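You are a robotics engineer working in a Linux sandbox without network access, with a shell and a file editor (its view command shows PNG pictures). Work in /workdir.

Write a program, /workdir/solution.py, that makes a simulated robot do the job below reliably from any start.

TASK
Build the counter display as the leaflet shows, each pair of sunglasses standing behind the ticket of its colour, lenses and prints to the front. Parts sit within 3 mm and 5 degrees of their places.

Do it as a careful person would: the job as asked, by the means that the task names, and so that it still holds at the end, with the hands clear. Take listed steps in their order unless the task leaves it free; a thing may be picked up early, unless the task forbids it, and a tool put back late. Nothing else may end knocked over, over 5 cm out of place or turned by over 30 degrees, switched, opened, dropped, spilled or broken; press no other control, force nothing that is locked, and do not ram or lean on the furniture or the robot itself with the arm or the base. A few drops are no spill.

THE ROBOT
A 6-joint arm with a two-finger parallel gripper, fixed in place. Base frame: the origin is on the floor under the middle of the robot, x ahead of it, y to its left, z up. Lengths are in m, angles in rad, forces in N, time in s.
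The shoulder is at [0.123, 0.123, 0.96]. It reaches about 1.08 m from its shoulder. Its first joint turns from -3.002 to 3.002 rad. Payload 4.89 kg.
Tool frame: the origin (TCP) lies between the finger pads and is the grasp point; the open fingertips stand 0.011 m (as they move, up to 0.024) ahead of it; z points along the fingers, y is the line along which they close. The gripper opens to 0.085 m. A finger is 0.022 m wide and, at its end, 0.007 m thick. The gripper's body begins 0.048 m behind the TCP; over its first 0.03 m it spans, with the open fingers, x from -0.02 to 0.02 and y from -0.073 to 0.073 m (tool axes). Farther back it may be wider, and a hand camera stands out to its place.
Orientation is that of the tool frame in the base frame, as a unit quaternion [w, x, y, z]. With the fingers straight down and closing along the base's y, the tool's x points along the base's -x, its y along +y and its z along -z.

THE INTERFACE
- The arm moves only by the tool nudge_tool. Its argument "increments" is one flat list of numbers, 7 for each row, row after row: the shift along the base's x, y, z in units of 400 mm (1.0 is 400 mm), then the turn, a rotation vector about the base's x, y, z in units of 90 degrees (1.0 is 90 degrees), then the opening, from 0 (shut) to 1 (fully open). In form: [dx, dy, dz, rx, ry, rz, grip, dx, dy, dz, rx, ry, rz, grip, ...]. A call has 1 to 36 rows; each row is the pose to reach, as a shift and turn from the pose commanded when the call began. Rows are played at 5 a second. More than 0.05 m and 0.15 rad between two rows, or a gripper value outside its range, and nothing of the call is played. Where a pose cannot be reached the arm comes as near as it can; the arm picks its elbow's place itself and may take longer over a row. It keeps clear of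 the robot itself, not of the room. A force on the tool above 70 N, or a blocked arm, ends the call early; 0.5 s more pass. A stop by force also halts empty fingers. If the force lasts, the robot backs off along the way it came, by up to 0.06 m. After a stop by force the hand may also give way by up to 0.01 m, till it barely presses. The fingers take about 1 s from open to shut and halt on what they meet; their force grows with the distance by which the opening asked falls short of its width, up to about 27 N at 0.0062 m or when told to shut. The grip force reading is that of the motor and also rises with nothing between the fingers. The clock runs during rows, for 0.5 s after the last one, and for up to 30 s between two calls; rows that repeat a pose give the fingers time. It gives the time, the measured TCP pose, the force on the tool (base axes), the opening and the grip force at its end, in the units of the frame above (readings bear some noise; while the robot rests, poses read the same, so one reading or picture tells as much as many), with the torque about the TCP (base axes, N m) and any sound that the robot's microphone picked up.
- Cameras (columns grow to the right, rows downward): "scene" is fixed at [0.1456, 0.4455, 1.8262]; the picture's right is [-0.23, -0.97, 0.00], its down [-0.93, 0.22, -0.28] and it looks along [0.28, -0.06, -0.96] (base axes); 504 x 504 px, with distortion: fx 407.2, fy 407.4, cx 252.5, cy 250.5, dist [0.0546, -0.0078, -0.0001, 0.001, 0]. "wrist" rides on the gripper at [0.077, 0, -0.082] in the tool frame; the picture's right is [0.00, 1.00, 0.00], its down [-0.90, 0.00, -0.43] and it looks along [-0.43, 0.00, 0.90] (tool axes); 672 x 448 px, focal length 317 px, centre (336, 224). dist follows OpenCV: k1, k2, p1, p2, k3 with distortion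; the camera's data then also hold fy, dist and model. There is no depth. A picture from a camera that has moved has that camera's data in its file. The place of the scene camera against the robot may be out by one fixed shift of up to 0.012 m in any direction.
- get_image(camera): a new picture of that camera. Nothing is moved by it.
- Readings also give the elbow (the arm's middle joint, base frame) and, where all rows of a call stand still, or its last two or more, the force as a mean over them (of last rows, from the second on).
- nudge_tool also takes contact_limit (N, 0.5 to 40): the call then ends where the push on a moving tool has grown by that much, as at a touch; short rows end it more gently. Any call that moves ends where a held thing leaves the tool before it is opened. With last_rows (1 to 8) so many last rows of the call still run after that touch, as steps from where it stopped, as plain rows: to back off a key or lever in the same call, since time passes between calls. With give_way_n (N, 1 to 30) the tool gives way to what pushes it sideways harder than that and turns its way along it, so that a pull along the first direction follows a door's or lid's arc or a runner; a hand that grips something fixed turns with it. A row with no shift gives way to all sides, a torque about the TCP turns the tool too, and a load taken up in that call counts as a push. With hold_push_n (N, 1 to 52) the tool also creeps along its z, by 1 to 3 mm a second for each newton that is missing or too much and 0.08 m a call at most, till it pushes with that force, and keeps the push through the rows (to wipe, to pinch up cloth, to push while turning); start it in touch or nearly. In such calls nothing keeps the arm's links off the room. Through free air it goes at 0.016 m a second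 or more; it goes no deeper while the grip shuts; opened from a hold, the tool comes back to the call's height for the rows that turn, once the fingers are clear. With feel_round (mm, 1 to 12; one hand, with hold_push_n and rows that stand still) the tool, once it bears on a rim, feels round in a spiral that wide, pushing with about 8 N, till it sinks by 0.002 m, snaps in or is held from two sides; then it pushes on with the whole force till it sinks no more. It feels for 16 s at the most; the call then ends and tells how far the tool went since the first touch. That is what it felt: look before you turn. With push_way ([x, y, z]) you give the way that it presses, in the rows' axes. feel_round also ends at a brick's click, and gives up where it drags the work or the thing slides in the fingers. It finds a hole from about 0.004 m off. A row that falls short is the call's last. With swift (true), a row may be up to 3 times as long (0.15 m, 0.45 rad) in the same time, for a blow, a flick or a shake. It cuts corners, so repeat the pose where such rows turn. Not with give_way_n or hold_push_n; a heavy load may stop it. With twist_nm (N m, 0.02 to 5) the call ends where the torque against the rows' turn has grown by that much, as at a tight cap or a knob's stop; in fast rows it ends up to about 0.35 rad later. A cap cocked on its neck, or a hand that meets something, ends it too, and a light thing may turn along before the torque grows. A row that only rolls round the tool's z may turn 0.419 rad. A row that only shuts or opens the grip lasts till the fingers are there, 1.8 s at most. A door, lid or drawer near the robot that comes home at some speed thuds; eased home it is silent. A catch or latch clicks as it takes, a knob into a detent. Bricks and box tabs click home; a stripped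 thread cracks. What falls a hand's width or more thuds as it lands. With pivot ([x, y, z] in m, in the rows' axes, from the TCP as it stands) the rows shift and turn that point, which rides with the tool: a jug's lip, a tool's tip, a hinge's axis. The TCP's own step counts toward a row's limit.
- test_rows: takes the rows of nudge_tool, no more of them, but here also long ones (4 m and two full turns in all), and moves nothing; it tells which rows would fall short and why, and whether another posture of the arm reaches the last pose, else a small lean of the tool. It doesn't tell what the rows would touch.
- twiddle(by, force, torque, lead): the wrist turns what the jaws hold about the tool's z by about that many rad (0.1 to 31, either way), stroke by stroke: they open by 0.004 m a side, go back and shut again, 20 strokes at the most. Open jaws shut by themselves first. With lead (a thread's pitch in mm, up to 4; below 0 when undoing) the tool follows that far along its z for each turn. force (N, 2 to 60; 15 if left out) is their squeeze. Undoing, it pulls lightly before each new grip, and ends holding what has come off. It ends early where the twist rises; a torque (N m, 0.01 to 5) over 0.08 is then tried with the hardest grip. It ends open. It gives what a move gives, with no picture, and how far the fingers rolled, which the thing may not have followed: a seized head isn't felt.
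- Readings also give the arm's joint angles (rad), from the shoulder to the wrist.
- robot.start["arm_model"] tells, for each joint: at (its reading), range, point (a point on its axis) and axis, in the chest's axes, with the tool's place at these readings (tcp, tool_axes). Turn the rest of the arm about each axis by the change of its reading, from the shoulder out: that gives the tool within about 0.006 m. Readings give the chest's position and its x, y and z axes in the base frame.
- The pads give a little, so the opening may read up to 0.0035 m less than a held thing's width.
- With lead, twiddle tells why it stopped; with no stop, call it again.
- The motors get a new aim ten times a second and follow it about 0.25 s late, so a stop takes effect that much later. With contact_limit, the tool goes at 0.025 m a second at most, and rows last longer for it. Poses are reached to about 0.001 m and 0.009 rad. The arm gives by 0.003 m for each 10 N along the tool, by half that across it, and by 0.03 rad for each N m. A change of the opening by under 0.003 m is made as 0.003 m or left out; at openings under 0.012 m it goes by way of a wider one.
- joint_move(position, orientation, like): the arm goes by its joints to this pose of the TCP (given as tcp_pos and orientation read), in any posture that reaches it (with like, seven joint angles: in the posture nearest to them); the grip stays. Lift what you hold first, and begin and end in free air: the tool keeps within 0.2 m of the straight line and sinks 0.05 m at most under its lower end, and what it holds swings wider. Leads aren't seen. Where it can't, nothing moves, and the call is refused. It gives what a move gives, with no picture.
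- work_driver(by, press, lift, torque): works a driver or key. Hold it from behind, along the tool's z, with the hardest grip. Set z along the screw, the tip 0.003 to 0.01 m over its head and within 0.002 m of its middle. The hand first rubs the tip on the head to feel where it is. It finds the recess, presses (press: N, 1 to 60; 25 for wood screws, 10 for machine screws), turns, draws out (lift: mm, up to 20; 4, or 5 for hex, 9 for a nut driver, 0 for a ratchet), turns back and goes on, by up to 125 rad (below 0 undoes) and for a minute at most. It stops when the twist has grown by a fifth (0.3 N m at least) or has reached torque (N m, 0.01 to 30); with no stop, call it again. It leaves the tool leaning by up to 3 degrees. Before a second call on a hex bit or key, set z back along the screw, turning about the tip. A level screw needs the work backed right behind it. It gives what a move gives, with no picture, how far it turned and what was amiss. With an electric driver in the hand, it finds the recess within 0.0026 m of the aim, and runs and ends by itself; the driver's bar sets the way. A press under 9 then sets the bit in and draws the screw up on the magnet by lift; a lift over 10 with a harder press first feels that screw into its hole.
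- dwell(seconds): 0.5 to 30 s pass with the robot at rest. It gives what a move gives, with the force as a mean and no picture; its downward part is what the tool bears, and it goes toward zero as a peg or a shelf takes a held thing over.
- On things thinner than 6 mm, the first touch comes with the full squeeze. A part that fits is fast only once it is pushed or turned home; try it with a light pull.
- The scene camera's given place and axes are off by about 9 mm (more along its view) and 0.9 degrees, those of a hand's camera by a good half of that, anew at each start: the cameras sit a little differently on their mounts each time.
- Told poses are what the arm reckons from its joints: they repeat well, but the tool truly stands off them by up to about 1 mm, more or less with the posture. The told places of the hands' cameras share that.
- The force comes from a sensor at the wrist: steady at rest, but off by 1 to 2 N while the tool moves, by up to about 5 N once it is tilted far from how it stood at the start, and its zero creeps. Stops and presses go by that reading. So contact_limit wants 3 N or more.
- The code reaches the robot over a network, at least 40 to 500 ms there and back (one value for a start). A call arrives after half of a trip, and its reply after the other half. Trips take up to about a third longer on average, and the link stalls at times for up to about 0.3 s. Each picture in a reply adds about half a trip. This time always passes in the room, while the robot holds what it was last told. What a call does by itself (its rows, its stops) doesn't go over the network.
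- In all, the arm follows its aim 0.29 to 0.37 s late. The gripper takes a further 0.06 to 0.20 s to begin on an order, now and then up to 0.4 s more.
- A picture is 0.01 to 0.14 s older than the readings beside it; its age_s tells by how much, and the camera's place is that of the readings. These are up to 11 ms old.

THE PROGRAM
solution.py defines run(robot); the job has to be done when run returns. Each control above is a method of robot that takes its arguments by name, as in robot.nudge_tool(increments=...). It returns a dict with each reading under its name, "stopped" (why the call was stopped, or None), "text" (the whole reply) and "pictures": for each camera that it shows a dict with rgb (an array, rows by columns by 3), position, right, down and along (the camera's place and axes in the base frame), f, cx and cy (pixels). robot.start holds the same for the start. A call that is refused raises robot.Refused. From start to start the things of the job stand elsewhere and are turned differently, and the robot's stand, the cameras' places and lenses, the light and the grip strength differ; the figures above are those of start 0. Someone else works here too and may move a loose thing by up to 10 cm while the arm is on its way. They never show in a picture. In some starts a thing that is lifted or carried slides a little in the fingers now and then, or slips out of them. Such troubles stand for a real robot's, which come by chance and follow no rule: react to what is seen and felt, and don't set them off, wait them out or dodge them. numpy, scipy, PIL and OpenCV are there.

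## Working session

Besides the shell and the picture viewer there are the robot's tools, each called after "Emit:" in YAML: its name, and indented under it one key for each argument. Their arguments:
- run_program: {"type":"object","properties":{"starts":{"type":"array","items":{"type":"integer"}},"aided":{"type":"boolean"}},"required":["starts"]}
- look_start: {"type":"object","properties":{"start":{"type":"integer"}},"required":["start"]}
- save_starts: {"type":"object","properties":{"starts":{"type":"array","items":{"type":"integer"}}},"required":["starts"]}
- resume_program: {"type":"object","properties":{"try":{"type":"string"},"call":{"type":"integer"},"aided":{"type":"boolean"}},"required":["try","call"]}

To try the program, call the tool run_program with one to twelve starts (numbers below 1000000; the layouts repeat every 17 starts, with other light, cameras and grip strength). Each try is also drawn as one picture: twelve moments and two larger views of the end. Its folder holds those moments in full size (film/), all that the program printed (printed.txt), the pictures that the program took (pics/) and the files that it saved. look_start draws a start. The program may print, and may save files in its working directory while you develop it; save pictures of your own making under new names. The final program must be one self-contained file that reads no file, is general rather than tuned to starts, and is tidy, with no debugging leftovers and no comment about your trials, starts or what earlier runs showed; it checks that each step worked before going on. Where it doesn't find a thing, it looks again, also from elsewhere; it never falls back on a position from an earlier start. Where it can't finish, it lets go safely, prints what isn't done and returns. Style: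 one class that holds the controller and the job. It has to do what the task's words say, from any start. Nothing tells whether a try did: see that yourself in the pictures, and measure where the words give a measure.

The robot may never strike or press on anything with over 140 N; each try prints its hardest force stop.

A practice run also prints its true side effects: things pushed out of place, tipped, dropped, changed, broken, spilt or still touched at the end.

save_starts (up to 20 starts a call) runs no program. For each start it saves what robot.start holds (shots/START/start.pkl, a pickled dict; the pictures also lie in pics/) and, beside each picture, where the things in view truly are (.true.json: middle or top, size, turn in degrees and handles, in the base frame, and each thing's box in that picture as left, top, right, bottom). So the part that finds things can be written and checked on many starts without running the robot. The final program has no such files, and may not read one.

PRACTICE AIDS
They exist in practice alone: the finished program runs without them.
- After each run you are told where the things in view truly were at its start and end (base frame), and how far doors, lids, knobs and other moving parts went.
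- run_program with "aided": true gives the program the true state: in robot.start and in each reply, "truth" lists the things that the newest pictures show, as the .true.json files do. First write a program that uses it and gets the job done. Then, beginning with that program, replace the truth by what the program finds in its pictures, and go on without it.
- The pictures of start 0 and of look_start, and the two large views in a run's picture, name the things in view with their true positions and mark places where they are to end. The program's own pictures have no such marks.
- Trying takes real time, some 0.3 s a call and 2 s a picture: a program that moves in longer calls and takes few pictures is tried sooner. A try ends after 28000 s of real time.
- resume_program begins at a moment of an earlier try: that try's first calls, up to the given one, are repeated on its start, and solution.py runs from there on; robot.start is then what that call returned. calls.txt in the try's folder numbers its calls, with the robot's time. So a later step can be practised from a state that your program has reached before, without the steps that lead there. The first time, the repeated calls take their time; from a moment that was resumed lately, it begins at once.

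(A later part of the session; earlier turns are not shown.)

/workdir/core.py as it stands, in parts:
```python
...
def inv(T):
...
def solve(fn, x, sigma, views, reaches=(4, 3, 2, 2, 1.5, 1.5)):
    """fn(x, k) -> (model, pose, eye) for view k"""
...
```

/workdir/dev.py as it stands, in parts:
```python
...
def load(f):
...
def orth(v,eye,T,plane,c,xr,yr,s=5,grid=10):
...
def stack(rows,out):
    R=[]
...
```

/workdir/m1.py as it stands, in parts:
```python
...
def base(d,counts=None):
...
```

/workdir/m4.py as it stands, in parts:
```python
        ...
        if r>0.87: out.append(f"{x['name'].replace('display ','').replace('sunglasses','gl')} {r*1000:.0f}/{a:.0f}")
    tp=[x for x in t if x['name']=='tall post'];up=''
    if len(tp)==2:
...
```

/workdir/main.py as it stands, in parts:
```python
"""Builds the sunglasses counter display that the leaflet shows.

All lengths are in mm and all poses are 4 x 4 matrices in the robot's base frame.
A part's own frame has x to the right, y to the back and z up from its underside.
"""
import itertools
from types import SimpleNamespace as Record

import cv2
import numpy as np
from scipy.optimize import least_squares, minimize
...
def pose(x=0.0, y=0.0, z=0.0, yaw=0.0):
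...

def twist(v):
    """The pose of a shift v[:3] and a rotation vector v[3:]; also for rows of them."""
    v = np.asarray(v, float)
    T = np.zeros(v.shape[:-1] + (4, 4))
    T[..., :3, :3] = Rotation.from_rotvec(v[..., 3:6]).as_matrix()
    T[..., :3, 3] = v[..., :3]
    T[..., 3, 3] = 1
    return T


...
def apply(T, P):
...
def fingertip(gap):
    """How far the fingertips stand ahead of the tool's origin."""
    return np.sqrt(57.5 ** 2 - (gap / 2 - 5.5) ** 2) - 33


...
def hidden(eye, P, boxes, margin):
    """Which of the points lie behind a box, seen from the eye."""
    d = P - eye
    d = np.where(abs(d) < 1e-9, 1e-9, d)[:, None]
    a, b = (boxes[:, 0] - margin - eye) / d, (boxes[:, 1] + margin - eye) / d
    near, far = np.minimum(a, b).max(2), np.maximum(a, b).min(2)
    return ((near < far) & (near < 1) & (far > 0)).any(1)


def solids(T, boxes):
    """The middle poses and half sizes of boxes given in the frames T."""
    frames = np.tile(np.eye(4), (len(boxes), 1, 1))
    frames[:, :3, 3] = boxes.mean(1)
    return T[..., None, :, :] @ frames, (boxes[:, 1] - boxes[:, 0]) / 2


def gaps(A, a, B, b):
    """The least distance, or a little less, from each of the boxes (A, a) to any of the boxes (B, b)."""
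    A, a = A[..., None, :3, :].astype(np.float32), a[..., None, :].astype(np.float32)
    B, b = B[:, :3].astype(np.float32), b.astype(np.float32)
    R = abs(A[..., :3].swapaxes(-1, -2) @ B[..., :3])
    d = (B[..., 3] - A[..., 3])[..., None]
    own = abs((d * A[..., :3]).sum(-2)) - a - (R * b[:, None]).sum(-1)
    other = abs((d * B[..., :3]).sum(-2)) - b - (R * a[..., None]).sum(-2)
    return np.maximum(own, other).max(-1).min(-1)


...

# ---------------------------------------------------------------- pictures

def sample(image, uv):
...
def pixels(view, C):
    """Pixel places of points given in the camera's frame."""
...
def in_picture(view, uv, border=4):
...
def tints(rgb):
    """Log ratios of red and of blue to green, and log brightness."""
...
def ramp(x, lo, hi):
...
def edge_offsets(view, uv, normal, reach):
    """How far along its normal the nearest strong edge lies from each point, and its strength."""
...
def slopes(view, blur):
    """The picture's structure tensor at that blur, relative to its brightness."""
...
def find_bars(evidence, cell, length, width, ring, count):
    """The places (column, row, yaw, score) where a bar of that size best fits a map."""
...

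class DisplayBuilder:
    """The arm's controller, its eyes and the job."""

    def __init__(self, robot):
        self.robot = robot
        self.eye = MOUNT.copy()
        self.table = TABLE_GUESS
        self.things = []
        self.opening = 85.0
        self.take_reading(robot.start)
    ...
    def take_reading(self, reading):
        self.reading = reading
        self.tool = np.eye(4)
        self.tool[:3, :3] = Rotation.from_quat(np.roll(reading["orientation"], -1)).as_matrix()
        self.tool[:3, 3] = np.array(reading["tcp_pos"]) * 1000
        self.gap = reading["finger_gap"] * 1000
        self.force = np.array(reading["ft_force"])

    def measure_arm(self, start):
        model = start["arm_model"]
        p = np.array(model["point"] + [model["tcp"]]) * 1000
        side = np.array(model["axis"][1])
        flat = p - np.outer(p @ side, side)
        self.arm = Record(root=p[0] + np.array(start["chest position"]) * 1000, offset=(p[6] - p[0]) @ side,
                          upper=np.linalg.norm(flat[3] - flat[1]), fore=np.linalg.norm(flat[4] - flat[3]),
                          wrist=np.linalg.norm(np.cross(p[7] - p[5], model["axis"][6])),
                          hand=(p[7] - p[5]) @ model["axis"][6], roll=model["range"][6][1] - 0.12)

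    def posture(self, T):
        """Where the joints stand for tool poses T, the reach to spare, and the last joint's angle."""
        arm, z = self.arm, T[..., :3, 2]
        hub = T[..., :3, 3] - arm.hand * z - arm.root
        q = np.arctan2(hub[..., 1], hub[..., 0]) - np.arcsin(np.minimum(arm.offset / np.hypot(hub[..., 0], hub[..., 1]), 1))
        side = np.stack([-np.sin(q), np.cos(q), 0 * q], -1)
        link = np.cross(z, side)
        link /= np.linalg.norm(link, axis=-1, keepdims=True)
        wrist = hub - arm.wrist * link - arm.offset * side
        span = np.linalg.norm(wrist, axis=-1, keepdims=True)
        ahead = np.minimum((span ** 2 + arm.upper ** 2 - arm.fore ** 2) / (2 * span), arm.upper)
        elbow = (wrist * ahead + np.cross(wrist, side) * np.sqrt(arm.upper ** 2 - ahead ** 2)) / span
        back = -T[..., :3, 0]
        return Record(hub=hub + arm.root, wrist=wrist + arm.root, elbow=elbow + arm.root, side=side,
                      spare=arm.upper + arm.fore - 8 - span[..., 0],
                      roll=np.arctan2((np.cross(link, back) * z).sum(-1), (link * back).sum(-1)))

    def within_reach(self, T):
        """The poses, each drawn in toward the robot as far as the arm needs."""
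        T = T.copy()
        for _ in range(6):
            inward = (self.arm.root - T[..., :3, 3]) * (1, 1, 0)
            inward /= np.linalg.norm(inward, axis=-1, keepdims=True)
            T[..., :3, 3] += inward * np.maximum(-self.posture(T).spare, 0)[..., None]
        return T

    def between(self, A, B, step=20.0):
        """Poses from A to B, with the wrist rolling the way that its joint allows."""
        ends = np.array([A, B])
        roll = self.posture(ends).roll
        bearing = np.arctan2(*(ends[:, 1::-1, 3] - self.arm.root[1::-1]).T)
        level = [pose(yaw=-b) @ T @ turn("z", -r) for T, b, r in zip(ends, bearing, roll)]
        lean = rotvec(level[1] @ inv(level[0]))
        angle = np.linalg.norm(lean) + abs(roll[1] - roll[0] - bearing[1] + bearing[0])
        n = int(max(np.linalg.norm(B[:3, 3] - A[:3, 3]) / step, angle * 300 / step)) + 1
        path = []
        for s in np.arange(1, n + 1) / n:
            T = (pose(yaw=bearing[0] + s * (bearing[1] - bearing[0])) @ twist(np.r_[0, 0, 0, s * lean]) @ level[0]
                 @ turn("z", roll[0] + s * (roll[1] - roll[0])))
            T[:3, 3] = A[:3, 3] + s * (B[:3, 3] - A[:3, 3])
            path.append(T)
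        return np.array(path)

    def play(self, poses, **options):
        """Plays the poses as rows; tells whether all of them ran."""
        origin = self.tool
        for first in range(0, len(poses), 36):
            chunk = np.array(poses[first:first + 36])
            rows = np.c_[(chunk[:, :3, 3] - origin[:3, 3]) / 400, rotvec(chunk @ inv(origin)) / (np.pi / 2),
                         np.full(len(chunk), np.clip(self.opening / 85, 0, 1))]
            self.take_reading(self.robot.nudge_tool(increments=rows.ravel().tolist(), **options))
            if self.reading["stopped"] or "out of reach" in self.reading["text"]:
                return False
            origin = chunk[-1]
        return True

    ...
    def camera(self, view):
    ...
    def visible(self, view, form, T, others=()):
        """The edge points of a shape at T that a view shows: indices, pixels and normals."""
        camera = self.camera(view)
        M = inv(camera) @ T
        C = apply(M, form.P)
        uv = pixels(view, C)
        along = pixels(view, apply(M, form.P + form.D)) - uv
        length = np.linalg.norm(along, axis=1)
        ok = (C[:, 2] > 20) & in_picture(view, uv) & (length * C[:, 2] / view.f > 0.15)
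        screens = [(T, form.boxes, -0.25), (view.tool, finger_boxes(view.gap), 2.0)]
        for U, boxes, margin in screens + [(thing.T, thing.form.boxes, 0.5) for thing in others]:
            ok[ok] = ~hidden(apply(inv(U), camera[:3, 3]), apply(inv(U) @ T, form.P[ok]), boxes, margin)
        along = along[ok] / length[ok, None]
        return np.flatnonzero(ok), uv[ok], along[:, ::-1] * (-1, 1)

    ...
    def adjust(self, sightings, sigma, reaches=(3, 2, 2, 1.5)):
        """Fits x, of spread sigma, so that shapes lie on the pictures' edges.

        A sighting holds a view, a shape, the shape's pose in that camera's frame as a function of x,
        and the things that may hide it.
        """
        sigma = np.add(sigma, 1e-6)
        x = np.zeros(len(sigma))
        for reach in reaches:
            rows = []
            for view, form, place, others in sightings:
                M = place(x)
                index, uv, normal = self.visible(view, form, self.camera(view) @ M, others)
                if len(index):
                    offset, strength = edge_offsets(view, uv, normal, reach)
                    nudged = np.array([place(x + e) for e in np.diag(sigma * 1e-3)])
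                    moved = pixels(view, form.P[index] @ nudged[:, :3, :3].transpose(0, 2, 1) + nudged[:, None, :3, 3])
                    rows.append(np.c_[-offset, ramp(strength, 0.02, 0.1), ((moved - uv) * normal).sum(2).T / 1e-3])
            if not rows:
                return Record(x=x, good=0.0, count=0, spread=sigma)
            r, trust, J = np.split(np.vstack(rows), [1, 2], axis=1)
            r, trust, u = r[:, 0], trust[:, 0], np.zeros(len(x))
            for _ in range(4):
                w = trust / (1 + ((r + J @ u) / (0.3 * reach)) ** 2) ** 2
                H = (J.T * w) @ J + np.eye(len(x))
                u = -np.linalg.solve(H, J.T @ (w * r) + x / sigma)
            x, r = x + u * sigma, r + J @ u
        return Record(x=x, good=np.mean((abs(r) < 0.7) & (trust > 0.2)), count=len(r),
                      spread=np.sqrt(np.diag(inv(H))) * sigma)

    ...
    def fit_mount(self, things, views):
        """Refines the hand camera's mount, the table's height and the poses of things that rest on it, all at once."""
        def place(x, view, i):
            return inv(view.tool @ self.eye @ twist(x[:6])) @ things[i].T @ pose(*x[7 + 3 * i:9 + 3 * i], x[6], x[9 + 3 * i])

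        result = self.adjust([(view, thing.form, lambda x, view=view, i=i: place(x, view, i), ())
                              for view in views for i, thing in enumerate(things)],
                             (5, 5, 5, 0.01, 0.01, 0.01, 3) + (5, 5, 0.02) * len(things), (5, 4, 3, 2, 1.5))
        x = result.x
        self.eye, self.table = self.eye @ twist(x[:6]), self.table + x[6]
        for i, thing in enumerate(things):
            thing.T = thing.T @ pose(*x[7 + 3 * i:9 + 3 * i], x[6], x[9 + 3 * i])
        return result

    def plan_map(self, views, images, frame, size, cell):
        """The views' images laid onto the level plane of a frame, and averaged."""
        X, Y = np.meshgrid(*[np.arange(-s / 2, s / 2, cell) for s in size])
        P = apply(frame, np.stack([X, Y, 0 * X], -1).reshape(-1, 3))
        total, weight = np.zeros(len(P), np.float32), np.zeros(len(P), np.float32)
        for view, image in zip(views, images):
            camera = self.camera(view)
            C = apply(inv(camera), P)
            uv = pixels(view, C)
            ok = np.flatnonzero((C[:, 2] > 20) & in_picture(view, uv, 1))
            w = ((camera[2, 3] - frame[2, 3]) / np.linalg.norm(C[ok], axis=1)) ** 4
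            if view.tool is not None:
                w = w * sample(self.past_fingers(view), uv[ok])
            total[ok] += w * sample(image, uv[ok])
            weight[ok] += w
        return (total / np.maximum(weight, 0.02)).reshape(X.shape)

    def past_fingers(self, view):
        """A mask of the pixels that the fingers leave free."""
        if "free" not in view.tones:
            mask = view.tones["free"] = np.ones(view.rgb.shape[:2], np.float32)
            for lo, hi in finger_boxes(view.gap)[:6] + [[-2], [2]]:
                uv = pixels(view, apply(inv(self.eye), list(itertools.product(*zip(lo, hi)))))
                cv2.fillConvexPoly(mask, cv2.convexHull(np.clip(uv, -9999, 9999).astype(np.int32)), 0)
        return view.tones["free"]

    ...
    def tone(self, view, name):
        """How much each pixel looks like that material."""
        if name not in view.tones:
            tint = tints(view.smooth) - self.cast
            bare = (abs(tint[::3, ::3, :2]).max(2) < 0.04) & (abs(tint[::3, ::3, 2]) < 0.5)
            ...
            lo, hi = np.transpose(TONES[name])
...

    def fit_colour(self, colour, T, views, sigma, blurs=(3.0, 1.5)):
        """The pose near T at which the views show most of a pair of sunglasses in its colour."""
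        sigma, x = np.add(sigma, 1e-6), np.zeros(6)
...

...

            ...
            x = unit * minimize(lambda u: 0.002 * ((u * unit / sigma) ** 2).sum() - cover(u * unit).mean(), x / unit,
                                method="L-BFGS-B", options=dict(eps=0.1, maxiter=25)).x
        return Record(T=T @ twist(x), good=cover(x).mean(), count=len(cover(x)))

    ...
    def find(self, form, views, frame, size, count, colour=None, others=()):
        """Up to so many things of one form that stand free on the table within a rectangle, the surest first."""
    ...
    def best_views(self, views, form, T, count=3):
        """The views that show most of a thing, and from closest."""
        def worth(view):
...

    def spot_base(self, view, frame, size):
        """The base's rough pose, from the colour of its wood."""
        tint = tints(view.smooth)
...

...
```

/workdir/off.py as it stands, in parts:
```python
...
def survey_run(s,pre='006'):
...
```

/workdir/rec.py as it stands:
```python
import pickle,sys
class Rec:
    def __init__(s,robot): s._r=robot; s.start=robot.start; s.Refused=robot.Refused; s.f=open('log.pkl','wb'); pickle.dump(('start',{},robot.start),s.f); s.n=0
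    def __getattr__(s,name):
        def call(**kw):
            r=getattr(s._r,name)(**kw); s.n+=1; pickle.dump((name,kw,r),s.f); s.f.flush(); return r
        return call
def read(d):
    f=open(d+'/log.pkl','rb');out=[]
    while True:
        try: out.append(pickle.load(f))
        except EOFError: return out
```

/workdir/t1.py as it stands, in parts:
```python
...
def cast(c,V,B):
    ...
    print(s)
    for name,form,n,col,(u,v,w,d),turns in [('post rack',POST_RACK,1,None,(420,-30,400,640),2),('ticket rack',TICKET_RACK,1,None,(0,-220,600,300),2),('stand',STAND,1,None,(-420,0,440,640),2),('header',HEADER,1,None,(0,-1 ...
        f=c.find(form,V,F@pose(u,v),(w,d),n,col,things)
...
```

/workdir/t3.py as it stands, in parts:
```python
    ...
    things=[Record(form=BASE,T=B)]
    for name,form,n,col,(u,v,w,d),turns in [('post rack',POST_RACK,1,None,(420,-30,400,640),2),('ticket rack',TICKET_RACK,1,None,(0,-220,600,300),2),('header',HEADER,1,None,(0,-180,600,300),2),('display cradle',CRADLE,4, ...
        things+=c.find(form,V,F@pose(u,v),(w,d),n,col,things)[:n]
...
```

View /workdir/v/a.png

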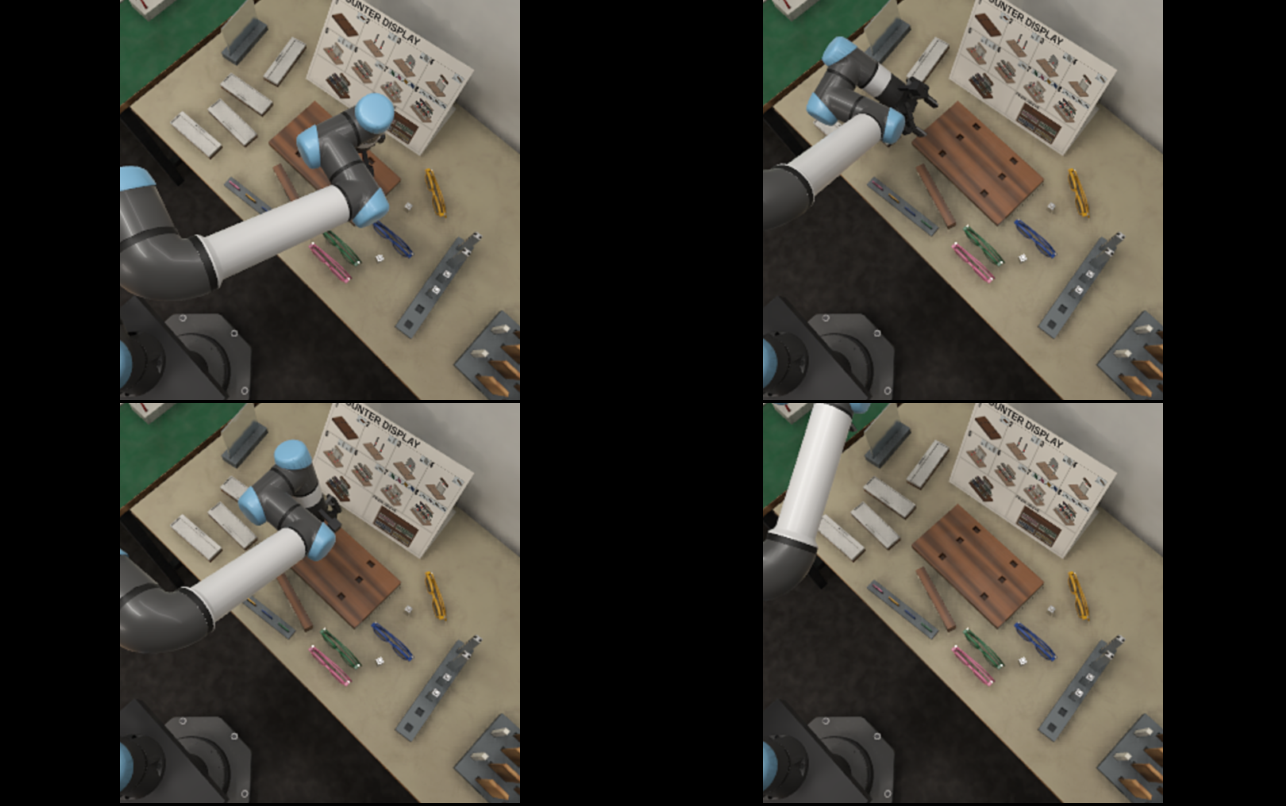

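```bash
cd /workdir; python3 - <<'E'
from t1 import *
L=rec.read('runs/006_start22');r=[x[2] for x in L if x[0]=='nudge_tool'][3];print(r['orientation'],r['tcp_pos'],list(r));print(r['text'][:700].split('truth')[0])
rows=[]
for s in (17,19,20,23):
    c,V,B,F=survey_run(s);cast(c,V,B)
    R=c.find(TICKET_RACK,V,F@pose(0,-220),(600,300),1)[0].T
    H=c.find(HEADER,V,F@pose(0,-180),(600,300),1,None,[Record(form=BASE,T=B)])[0].T
    row=[]
    for T,y,xr,zr,sc in ((R,1.5,(-115,115),(5,35),2.2),(H,13,(-105,105),(-3,39),2.2)):
      for sg in (0,np.pi):
        U=T@pose(yaw=sg)
        def q(v):
            e=apply(inv(U),c.camera(v)[:3,3]);return -e[1]/(e@e)*in_picture(v,pixels(v,apply(inv(c.camera(v))@U,[(-80,0,20),(80,0,20)]))).all()
        v=max(V,key=q);row.append(orth(c,v,U,'y',-y,xr,zr,sc,1000))
    rows.append(row)
import dev
ims=[np.ascontiguousarray(dev.load('runs/004_start1/%s.pkl'%n)[0]['rgb'][::-1,::-1,::-1]) for n in ('t0','t1','hd1')]
stack(rows+[ims],'v/b.png')
E
```

```text
[0.058, -0.504, 0.858, 0.078] [0.7869, -0.02, 0.9544] ['stopped', 'text', 'time_s', 'tcp_pos', 'orientation', 'ft_force', 'mean force', 'torque', 'finger_gap', 'gripper_force', 'joint angles', 'elbow', "joints allow a turn about the tool's z of", 'chest position', 'chest axes', 'truth', 'pictures']
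time_s: 13.8
tcp_pos: [0.7869, -0.02, 0.9544]
orientation: [0.058, -0.504, 0.858, 0.078]
ft_force: [-0.6, 0.2, 0.9]
mean force: [-0.36, 0.37, 0.62]
torque: [-0.05, -0.07, -0.01]
finger_gap: 0.0852
gripper_force: 0.1
joint angles: [-0.278, 0.595, 0.0, 1.278, 1.84, 1.379, -1.346]
elbow: [0.2909, -0.0589, 1.3119]
joints allow a turn about the tool's z of: [4.363, -1.571]
chest position: [0.0001, -0.0002, 0.9599]
chest axes: [[1.0, 0.0, 0.0], [0.0, 1.0, 0.0], [0.0, 0.0, 1.0]]
```

View /workdir/v/b.png

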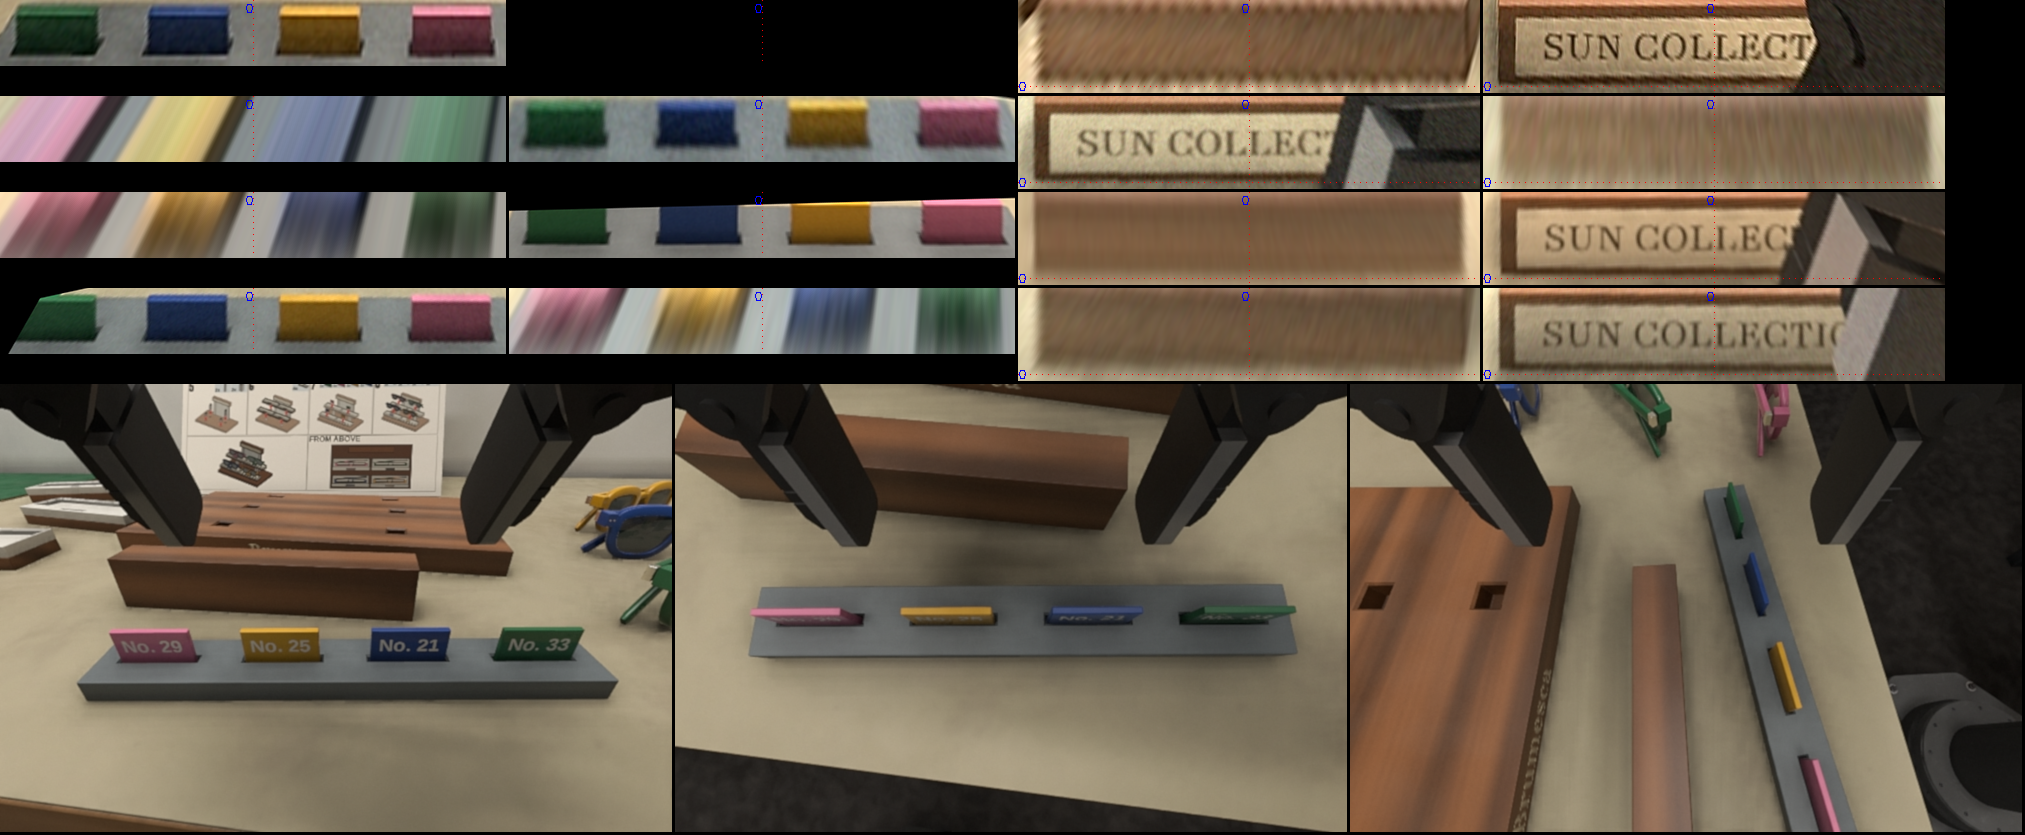

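```bash
cd /workdir; cp main.py main_v1.py; cat > part1.py <<'E'
"""Builds the sunglasses counter display that the leaflet shows.

All lengths are in mm and all poses are 4 x 4 matrices in the robot's base frame.
A part's own frame has x to the right, y to the back and z up from its underside.

The hand camera is calibrated on the display's base. Each part is found by its colour and then
fitted by its edges. A grasp is chosen that is free and within reach both where the part lies and
where it goes. Over its seat, part and seat are measured in one picture; the part is then lowered
by feel, let go and looked at again.
"""
import itertools
from types import SimpleNamespace

import cv2
import numpy as np
from scipy.optimize import least_squares, minimize
from scipy.spatial.transform import Rotation
from dbg import DBG

DEG = np.pi / 180


class Record(SimpleNamespace):
    """Named fields, compared by identity."""
    __eq__, __ne__, __hash__ = object.__eq__, object.__ne__, object.__hash__


class Setback(Exception):
    """A step did not work."""


# ---------------------------------------------------------------- poses

def pose(x=0.0, y=0.0, z=0.0, yaw=0.0):
    c, s = np.cos(yaw), np.sin(yaw)
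    return np.array([[c, -s, 0, x], [s, c, 0, y], [0, 0, 1, z], [0, 0, 0, 1.0]])


def twist(v):
    """The pose of a shift v[:3] and a rotation vector v[3:]; also for rows of them."""
    v = np.asarray(v, float)
    T = np.zeros(v.shape[:-1] + (4, 4))
    T[..., :3, :3] = Rotation.from_rotvec(v[..., 3:6]).as_matrix()
    T[..., :3, 3] = v[..., :3]
    T[..., 3, 3] = 1
    return T


def turn(axis, angle):
    return twist(np.r_[0, 0, 0, np.eye(3)["xyz".index(axis)] * angle])


def inv(T):
    return np.linalg.inv(T)


def apply(T, P):
    return np.asarray(P, float) @ T[:3, :3].T + T[:3, 3]


def yaw_of(T):
    return np.arctan2(T[1, 0], T[0, 0])


def rotvec(T):
    return Rotation.from_matrix(T[..., :3, :3]).as_rotvec()


def shifted(T, d):
    U = T.copy()
    U[:3, 3] += d
    return U


def raised(T, dz):
    return shifted(T, (0, 0, dz))


def apart(A, B):
    return np.linalg.norm(A[..., :3, 3] - B[..., :3, 3], axis=-1)


def angle(A, B):
    return np.linalg.norm(rotvec(A @ inv(B)), axis=-1)


DOWN = np.diag([-1.0, 1, -1, 1])
MOUNT = pose(77, 0, -81.7, 90 * DEG) @ turn("x", -25.5 * DEG)
TABLE_GUESS = 740.0


# ---------------------------------------------------------------- shapes

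def block(w, d, z0, z1, x=0.0, y=0.0):
    return [[x - w / 2, y - d / 2, z0], [x + w / 2, y + d / 2, z1]]


def rim(w, d, z, x=0.0, y=0.0):
    c = [(x + a * w / 2, y + b * d / 2, z) for a, b in ((-1, -1), (1, -1), (1, 1), (-1, 1))]
    return [(c[i], c[(i + 1) % 4]) for i in range(4)]


def corners(w, d, z0, z1):
    return [((a * w / 2, b * d / 2, z0), (a * w / 2, b * d / 2, z1)) for a in (-1, 1) for b in (-1, 1)]


def cuboid(w, d, h):
    return rim(w, d, 0) + rim(w, d, h) + corners(w, d, 0, h)


def shape(name, lines, boxes, step, **more):
    """Points and directions along a thing's edges, the boxes that it fills, and how it is found and held.

    tone, bar, level: its material, and its outline (length, width, free margin) from above at that height.
    turns: in how many ways it fits its seat. sided: its outline tells front from back.
    lettering: half width, bottom and top of the print on its front.
    grips: (yaw of the jaws, x, y, z of the pads' middle, how far the fingertips pass that point).
    """
    points, directions = [], []
    for a, b in np.array(lines, float):
        length = np.linalg.norm(b - a)
        n = max(1, round(length / step))
        inset = min(1.2 / length, 0.2)
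        points.append(a + (b - a) * (inset + (1 - 2 * inset) * (np.arange(n)[:, None] + 0.5) / n))
        directions.append(np.tile((b - a) / length, (n, 1)))
    boxes = np.array(boxes, float)
    return Record(**dict(dict(tone=None, turns=1, sided=False, lettering=None), **more), name=name, P=np.vstack(points),
                  D=np.vstack(directions), boxes=boxes, size=boxes[:, 1].max(0) - boxes[:, 0].min(0))


def post(name, height):
    lines = cuboid(16, 16, height) + rim(10, 10, height + 8.6) + corners(10, 10, height, height + 8.6)
    return shape(name, lines, [block(16, 16, 0, height), block(10, 10, height, height + 8.6)], 1.5,
                 tone="metal", bar=(15, 15, 8), level=height + 4, turns=4,
                 grips=[(yaw, 0, 0, height - down, 9) for yaw in (0, 90) for down in (11, 6)])


def upright():
    half = [(-10, -7), (10, -7), (10, -3.5), (4, -2), (4, 2), (10, 3.5)]
    outline = [(s * x, s * y, 166) for s in (1, -1) for x, y in half]
    lines = list(zip(outline, outline[1:] + outline[:1])) * 2 + rim(20, 14, 0) * 2 + corners(20, 14, 0, 166)
    boxes = [block(20, 3.4, 0, 166, 0, s * 5.3) for s in (-1, 1)] + [block(8, 14, 0, 166)]
    return shape("upright", lines, boxes, 2.0, tone="metal", bar=(20, 14, 8), level=166, turns=2,
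                 grips=[(yaw, 0, 0, 146, 12) for yaw in (0, 90)])


def sunglasses():
    """Their lines run along the middle of the coloured frame and of the folded temples."""
    t = np.linspace(0, 2 * np.pi, 25)
    ring = [np.sign(f(t)) * abs(f(t)) ** 0.8 for f in (np.cos, np.sin)]
    chains = [np.c_[s * (35 + 25.5 * ring[0]), 0 * t - 10, 23.5 + 21 * ring[1]] for s in (-1, 1)]
    chains += [[(-9, -10, 36), (9, -10, 36)], [(-66, 2.5, 35), (20, 9.5, 35), (70, 11.5, 4)],
               [(66, 1, 35), (-20, 3.5, 35), (-70, 3, 4)]]
    chains += [[(s * 62, -10, z), (s * 68, -10, z), (s * 68, -3, z)] for s in (-1, 1) for z in (32, 37)]
    return shape("sunglasses", [line for chain in chains for line in zip(chain, chain[1:])],
                 [block(144, 26, 0, 40), block(126, 6, 0, 47, 0, -10)], 3.0, sided=True, bar=(140, 20, 12), level=32,
                 grips=[(0, 0, -1.5, 35, past) for past in (9, 6)])


HOLES = [(x, y, w, d) for s in (-1, 1)
         for x, y, w, d in ((85 * s, -56, 16.6, 16.6), (85 * s, 16, 16.6, 16.6), (75 * s, 74, 20.6, 14.6))]
BASE = shape("base", rim(350, 190, 22) + [e for x, y, w, d in HOLES for e in rim(w, d, 20.8, x, y) * 2],
             [block(350, 190, 0, 20.6)], 3.0, sided=True, tone="wood", bar=(350, 190, 25), level=22)
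CRADLE = shape("cradle", cuboid(162, 51, 22) + rim(162, 51, 12) + rim(156, 33, 20.6, 0, 6) + rim(37.4, 4.4, 21.6, 0, -19.5) * 3,
               [block(162, 51, 0, 20.6)], 2.0, sided=True, tone="white", bar=(162, 51, 8), level=21,
               grips=[(0, x, 0, z, 8) for x in (0, -12, 12, -25, 25, -40, 40) for z in (12, 16)])
HEADER = shape("header", cuboid(196, 26, 36), [block(196, 26, 0, 36)], 2.0, tone="wood", bar=(196, 28, 12), level=30,
               lettering=(75, 12, 24), grips=[(0, 0, 0, z, 11) for z in (20, 26)])
MIRROR = shape("mirror", cuboid(140, 3, 140), [block(140, 3, 0, 140)], 2.0, turns=2,
               grips=[(0, x, 0, z, 11) for x in (0, -20, 20) for z in (122, 128)])
TICKET = shape("ticket", cuboid(36, 3, 24), [block(36, 3, 0, 24)], 1.0, bar=(36, 6, 8), level=20,
               lettering=(14, 9.5, 15.5), grips=[(0, 0, 0, 19, past) for past in (7, 4)])
TALL_POST, SHORT_POST, UPRIGHT, GLASSES = post("tall post", 86), post("short post", 36), upright(), sunglasses()
POST_RACK = shape("post rack", cuboid(300, 50, 20), [block(300, 50, 0, 20)], 3.0, tone="slate", bar=(300, 50, 15), level=18)
TICKET_RACK = shape("ticket rack", cuboid(240, 32, 12), [block(240, 32, 0, 12)], 3.0, tone="slate", bar=(240, 32, 12), level=11)
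STAND = shape("mirror stand", cuboid(160, 56, 24) + rim(144, 7, 24), [block(160, 56, 0, 24)], 3.0,
              tone="slate", bar=(160, 54, 12), level=20)
SHEET = pose(z=45) @ turn("x", 60 * DEG)
PLAN = shape("plan", apply(SHEET, rim(126, 68.4, 0)), [block(126, 1, -2, -1)], 2.0, tone="wood", bar=(126, 70, 12), level=45)
PLAN_SCALE = 126 / 350
LEAFLET = np.array([block(440, 316, -60, 0, -98, 102)])

# The ranges of tints(), less those of the table, that each material takes.
TONES = {"white": ((-0.16, 0.07), (0.08, 0.36), (-0.22, 9)), "metal": ((-0.2, 0.03), (0.09, 0.36), (-0.5, 9)),
         "slate": ((-0.3, -0.06), (0.13, 0.42), (-1.1, -0.08)), "wood": ((0.13, 0.8), (-0.45, 0.15), (-1.7, 0.1)),
         "pink": ((0.25, 9), (0.2, 9), (-9, 9)), "yellow": ((0, 0.9), (-9, -0.5), (-9, 9)),
         "blue": ((-9, -0.1), (0.5, 9), (-9, 9)), "green": ((-9, -0.3), (-0.9, 0.15), (-9, 9))}
COLOURS = ("pink", "yellow", "blue", "green")


def fingertip(gap):
    """How far the fingertips stand ahead of the tool's origin."""
    return np.sqrt(57.5 ** 2 - (gap / 2 - 5.5) ** 2) - 33


def hand_boxes(gap):
    """The boxes that the hand fills: six for the fingers, eight for their links, then palm and camera."""
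    h, t = gap / 2, fingertip(gap)
    swing = 0.58 - np.arcsin((h - 5.5) / 57.5)
    joint, knuckle = np.array([h + 25.5, t - 51]), np.array([30.6, -83.5]) + 31.7 * np.array([np.cos(swing), np.sin(swing)])
    parts = [(h, h + 7.5, 11, t - 38, t), (h + 3, h + 14, 8, t - 38, t - 12), (h + 1, h + 24, 14, t - 50, t - 33)]
    for s in (0, 1 / 3, 2 / 3, 1):
        y, z = joint + s * (knuckle - joint)
        parts.append((0 if s else h + 1, y + 6.5, 20, z - 9, z + 7))
    return np.array([block(2 * w, b - a, z0, z1, 0, s * (a + b) / 2) for a, b, w, z0, z1 in parts for s in (-1, 1)]
                    + [block(80, 80, -200, -76), block(60, 64, -125, -70, 70)])


def hidden(eye, P, boxes, margin):
    """Which of the points lie behind a box, seen from the eye."""
    d = P - eye
    d = np.where(abs(d) < 1e-9, 1e-9, d)[:, None]
    a, b = (boxes[:, 0] - margin - eye) / d, (boxes[:, 1] + margin - eye) / d
    near, far = np.minimum(a, b).max(2), np.maximum(a, b).min(2)
    return ((near < far) & (near < 1) & (far > 0)).any(1)


def solids(T, boxes):
    """The middle poses and half sizes of boxes given in the frames T."""
    frames = np.tile(np.eye(4), (len(boxes), 1, 1))
    frames[:, :3, 3] = boxes.mean(1)
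    return T[..., None, :, :] @ frames, (boxes[:, 1] - boxes[:, 0]) / 2


def gaps(A, a, B, b):
    """The least distance, or a little less, from each of the boxes (A, a) to any of the boxes (B, b)."""
    A, a = A[..., None, :3, :].astype(np.float32), a[..., None, :].astype(np.float32)
    B, b = B[:, :3].astype(np.float32), b.astype(np.float32)
    R = abs(A[..., :3].swapaxes(-1, -2) @ B[..., :3])
    d = (B[..., 3] - A[..., 3])[..., None]
    own = abs((d * A[..., :3]).sum(-2)) - a - (R * b[:, None]).sum(-1)
    other = abs((d * B[..., :3]).sum(-2)) - b - (R * a[..., None]).sum(-2)
    return np.maximum(own, other).max(-1).min(-1)


def overlap(form, T, other):
    return gaps(*solids(T, form.boxes), *solids(other.T, other.form.boxes)).min() < -5


E
python3 - <<'E'
s=open('/workdir/main_v1.py').read()
a=s.index('# ---------------------------------------------------------------- pictures');b=s.index('class DisplayBuilder')
open('/workdir/part1.py','a').write(s[a:b])
E
cat > part2.py <<'E'
class DisplayBuilder:
    """The arm's controller, its eyes and the job."""

    def __init__(self, robot):
        self.robot = robot
        self.eye = MOUNT.copy()
        self.table = TABLE_GUESS
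        self.things, self.fixtures, self.seats = [], [], []
        self.base = self.held = self.grip = None
        self.opening = 85.0
        self.take_reading(robot.start)
        self.measure_arm(robot.start)

    # ------------------------------------------------------------ the arm

    def take_reading(self, reading):
        self.reading = reading
        self.tool = np.eye(4)
        self.tool[:3, :3] = Rotation.from_quat(np.roll(reading["orientation"], -1)).as_matrix()
        self.tool[:3, 3] = np.array(reading["tcp_pos"]) * 1000
        self.gap = reading["finger_gap"] * 1000
        self.force = np.array(reading["ft_force"])

    def measure_arm(self, start):
        model = start["arm_model"]
        p = np.array(model["point"] + [model["tcp"]]) * 1000
        side = np.array(model["axis"][1])
        flat = p - np.outer(p @ side, side)
        self.arm = Record(root=p[0] + np.array(start["chest position"]) * 1000, offset=(p[6] - p[0]) @ side,
                          upper=np.linalg.norm(flat[3] - flat[1]), fore=np.linalg.norm(flat[4] - flat[3]),
                          wrist=np.linalg.norm(np.cross(p[7] - p[5], model["axis"][6])),
                          hand=(p[7] - p[5]) @ model["axis"][6], roll=model["range"][6][1] - 0.12)

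    def bearing(self, T):
        return np.arctan2(T[..., 1, 3] - self.arm.root[1], T[..., 0, 3] - self.arm.root[0])

    def posture(self, T):
        """Where the joints stand for tool poses T, the reach to spare, and the last joint's angle."""
        arm, z = self.arm, T[..., :3, 2]
        hub = T[..., :3, 3] - arm.hand * z - arm.root
        q = np.arctan2(hub[..., 1], hub[..., 0]) - np.arcsin(np.minimum(arm.offset / np.hypot(hub[..., 0], hub[..., 1]), 1))
        side = np.stack([-np.sin(q), np.cos(q), 0 * q], -1)
        link = np.cross(z, side)
        link /= np.linalg.norm(link, axis=-1, keepdims=True)
        wrist = hub - arm.wrist * link - arm.offset * side
        span = np.linalg.norm(wrist, axis=-1, keepdims=True)
        ahead = np.minimum((span ** 2 + arm.upper ** 2 - arm.fore ** 2) / (2 * span), arm.upper)
        elbow = (wrist * ahead + np.cross(wrist, side) * np.sqrt(arm.upper ** 2 - ahead ** 2)) / span
        back, bend = -T[..., :3, 0], wrist + arm.offset * side
        joints = [hub, hub - 25 * z, bend, bend - 25 * link, wrist, wrist - 20 * side]
        joints += [wrist + s * (elbow - wrist) for s in (0.2, 0.4, 0.6)]
        return Record(joints=np.stack(joints, -2) + arm.root, spare=arm.upper + arm.fore - 8 - span[..., 0],
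                      roll=np.arctan2((np.cross(link, back) * z).sum(-1), (link * back).sum(-1)))

    def reaches(self, T, margin=0.0):
        posture = self.posture(T)
        return (posture.spare > margin) & (abs(posture.roll) < self.arm.roll)

    def within_reach(self, T):
        """The poses, each drawn in toward the robot as far as the arm needs."""
        T = np.array(T)
        for _ in range(6):
            inward = (self.arm.root - T[..., :3, 3]) * (1, 1, 0)
            inward /= np.linalg.norm(inward, axis=-1, keepdims=True)
            T[..., :3, 3] += inward * np.maximum(-self.posture(T).spare, 0)[..., None]
        return T

    def between(self, A, B, step=15.0):
        """Poses from A to B, with the wrist rolling the way that its joint allows."""
        ends = np.array([A, B])
        roll, bearing = self.posture(ends).roll, self.bearing(ends)
        level = [pose(yaw=-b) @ T @ turn("z", -r) for T, b, r in zip(ends, bearing, roll)]
        lean = rotvec(level[1] @ inv(level[0]))
        swing = np.linalg.norm(lean) + abs(roll[1] - roll[0] - bearing[1] + bearing[0])
        n = int(max(apart(A, B), 150 * swing) / step) + 1
        s = np.arange(1, n + 1)[:, None] / n
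        spin = np.eye(6)[5]
        path = (twist(spin * (bearing[0] + s * (bearing[1] - bearing[0]))) @ twist(s * np.r_[0, 0, 0, lean]) @ level[0]
                @ twist(spin * (roll[0] + s * (roll[1] - roll[0]))))
        path[:, :3, 3] = A[:3, 3] + s * (B[:3, 3] - A[:3, 3])
        return path

    def paced(self, A, path, pace):
        """Rows from A along a path of close poses, so many mm each."""
        path = np.concatenate([[A], path])
        moves = np.c_[np.diff(path[:, :3, 3], axis=0), rotvec(path[1:] @ inv(path[:-1]))]
        cost = np.maximum(np.linalg.norm(moves[:, :3], axis=1), np.linalg.norm(moves[:, 3:], axis=1) / 0.003) / pace
        clock = np.r_[0, np.cumsum(cost + 1e-9)]
        rows = []
        for t in np.linspace(0, clock[-1], int(clock[-1]) + 2)[1:]:
            i = min(np.searchsorted(clock, t), len(moves)) - 1
            part = moves[i] * (t - clock[i]) / (clock[i + 1] - clock[i])
            rows.append(twist(np.r_[0, 0, 0, part[3:]]) @ path[i])
            rows[-1][:3, 3] = path[i, :3, 3] + part[:3]
        return rows

    def play(self, poses, **options):
        """Plays the poses as rows; tells whether all of them ran."""
        origin = self.tool
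        for first in range(0, len(poses), 36):
            chunk = np.array(poses[first:first + 36])
            rows = np.c_[(chunk[:, :3, 3] - origin[:3, 3]) / 400, rotvec(chunk @ inv(origin)) / (np.pi / 2),
                         np.full(len(chunk), np.clip(self.opening / 85, 0, 1))]
            self.take_reading(self.robot.nudge_tool(increments=rows.ravel().tolist(), **options))
            DBG.move(self, chunk[-1], options)
            if self.held and self.gap < 0.6 * self.held.width - 1.5:
                raise Setback(f"the {self.held.form.name} left the fingers")
            if self.reading["stopped"] or "out of reach" in self.reading["text"]:
                return False
            origin = chunk[-1]
        return True

    def move(self, goal, pace=20.0, **options):
        """Goes straight to the goal."""
        rows = self.paced(self.tool, self.between(self.tool, goal), pace)
        return self.play(rows + rows[-1:] * 2, **options)

    def set_opening(self, opening):
        self.opening = opening
        self.play([self.tool] * 3)

    def clearance(self, poses, gap, things, load=None):
        """How near the hand, the arm and a load come to the things and fixtures, at each of the poses."""
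        boxes = [solids(t.T, t.form.boxes) for t in things] + self.fixtures
        B, b = (np.concatenate(part) for part in zip(*boxes))
        own = np.tile(np.eye(4), (len(poses), 9, 1, 1))
        own[..., :3, 3] = self.posture(poses).joints
        bodies = [solids(poses, hand_boxes(gap)), (own, np.full((9, 3), 42.0))]
        if load is not None:
            bodies.append(solids(poses @ self.grip, load.form.boxes))
        least = np.full(len(poses), 60.0)
        for A, a in bodies:
            lo, hi = A[..., :3, 3].reshape(-1, 3).min(0), A[..., :3, 3].reshape(-1, 3).max(0)
            extent = (abs(B[:, :3, :3]) @ b[..., None])[..., 0] + np.linalg.norm(a, axis=1).max() + 30
            near = ((B[:, :3, 3] + extent > lo) & (B[:, :3, 3] - extent < hi)).all(1)
            if near.any():
                least = np.minimum(least, gaps(A, a, B[near], b[near]).min(-1))
        return least

    def travel(self, goal):
        """Goes to the goal on the lowest way that is free."""
        start, best = self.tool, None
        gap = self.gap if self.held else max(self.gap, self.opening)
        things = [t for t in self.things if t is not self.held]
        ends = np.array([start, goal])
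        at_ends = self.clearance(ends, gap, things, self.held)
        for rise, pull in [(None, 0)] + sorted(itertools.product((0, 30, 70, 120, 180, 250), (0, 120, 240)), key=sum):
            stops = [start, goal]
            if rise is not None:
                tops = [raised(T, ends[:, 2, 3].max() + rise - T[2, 3]) for T in ends]
                drawn = [shifted(T, pose(yaw=self.bearing(T))[:3, 0] * -min(pull, max(self.radius(T) - 480, 0))) for T in tops]
                stops[1:1] = [tops[0], *drawn, tops[1]] if pull else tops
            legs = [self.within_reach(self.between(A, B)) for A, B in zip(stops, stops[1:]) if apart(A, B) + angle(A, B) > 0.01]
            legs = legs or [goal[None]]
            path = np.concatenate(legs)
            away = [np.linalg.norm(path[:, :2, 3] - T[:2, 3], axis=1) + 100 * angle(path, T) for T in ends]
            needed = np.minimum(18, np.minimum(*(c - 1.5 + 0.25 * d for c, d in zip(at_ends, away))))
            margin = (self.clearance(path, gap, things, self.held) - needed).min()
            if best is None or margin > best[0]:
                best = margin, legs
            if margin >= 0:
                break
        DBG("travel", rise, pull, best[0], at_ends)
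        if best[0] < -12:
            raise Setback("no free way was found")
        rows = [start]
        for leg in best[1]:
            rows += self.paced(rows[-1], leg, 35.0 if self.held else 45.0) + [leg[-1]]
        if not self.play(rows[1:] + rows[-1:]) and apart(self.tool, goal) > 10:
            raise Setback("the arm was stopped on its way")

    def radius(self, T):
        return np.linalg.norm(T[:2, 3] - self.arm.root[:2])

    def viewpoint(self, target, distance, heading, pitch=0.0, roll=0.0):
        """The tool pose from which the hand camera shows the target beside the fingers."""
        T = pose(*target, heading) @ turn("x", roll) @ turn("y", -pitch) @ DOWN
        return T @ inv(self.eye @ turn("x", 6 * DEG) @ pose(z=distance))

    def look(self, target, distance, heading=None, pitch=5 * DEG, roll=0.0):
        """Takes a picture of the target from about there, or from as near to there as is free and within reach."""
        heading = self.bearing(pose(*target)) if heading is None else heading
        self.opening = 85.0
        options = sorted(itertools.product((0, 40, 80, 130, 190), (0, 10, 20, 30)), key=lambda o: o[0] + 5 * o[1])
        poses = np.array([self.viewpoint(target, distance + more, heading, pitch + lean * DEG, roll) for more, lean in options])
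        drawn = self.within_reach(poses)
        cost = np.arange(len(poses)) + 0.3 * apart(poses, drawn) + 5 * np.maximum(25 - self.clearance(drawn, 85, self.things), 0)
        self.travel(drawn[np.argmin(cost)])
        return self.picture()

    # ------------------------------------------------------------ the eyes

    def picture(self, camera="wrist"):
        return self.make_view(self.robot.get_image(camera=camera)["pictures"][camera], camera == "wrist")

    def make_view(self, picture, on_hand):
        told = np.eye(4)
        told[:3, :3] = Rotation.from_matrix(np.array([picture[k] for k in ("right", "down", "along")]).T).as_matrix()
        told[:3, 3] = np.array(picture["position"]) * 1000
        rgb = picture["rgb"].astype(np.float32)
        view = Record(rgb=rgb, smooth=cv2.GaussianBlur(rgb, (0, 0), 0.6), f=picture["f"], dist=picture.get("dist"),
                      centre=np.array([picture["cx"], picture["cy"]]) - 0.5, slopes={}, tones={}, told=told, tool=None,
                      hand=hand_boxes(self.gap)[:14])
        if on_hand:
            self.tool[:3, :3] = (told @ inv(MOUNT))[:3, :3]
            view.tool = self.tool.copy()
        DBG.view(self, view)
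        return view

    def camera(self, view):
        return view.told if view.tool is None else view.tool @ self.eye

    def project(self, view, T, P):
        """The pixels of points in the frame T, and which of them the picture shows past the fingers."""
        C = apply(inv(self.camera(view)) @ T, P)
        uv = pixels(view, C)
        return uv, (C[..., 2] > 20) & in_picture(view, uv) & (sample(self.past_fingers(view), uv) > 0.9)

    def past_fingers(self, view):
        """A mask of the pixels that the fingers leave free."""
        if "free" not in view.tones:
            mask = view.tones["free"] = np.ones(view.rgb.shape[:2], np.float32)
            for lo, hi in view.hand[:10] + [[-1.5], [1.5]] if view.tool is not None else ():
                uv = pixels(view, apply(inv(self.eye), list(itertools.product(*zip(lo, hi)))))
                cv2.fillConvexPoly(mask, cv2.convexHull(np.clip(uv, -9999, 9999).astype(np.int32)), 0)
        return view.tones["free"]

    def tone(self, view, name):
        """How much each pixel looks like that material."""
        if name not in view.tones:
            tint = tints(view.smooth) - self.cast
            bare = (abs(tint[::3, ::3, :2]).max(2) < 0.04) & (abs(tint[::3, ::3, 2]) < 0.5)
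            tint[..., 2] -= np.median(tint[::3, ::3, 2][bare]) if bare.sum() > 500 else 0
            lo, hi = np.transpose(TONES[name]).astype(np.float32)
            soft = 0.04 + 0.4 * np.minimum(abs(lo), abs(hi))
            soft[2] = 0.19
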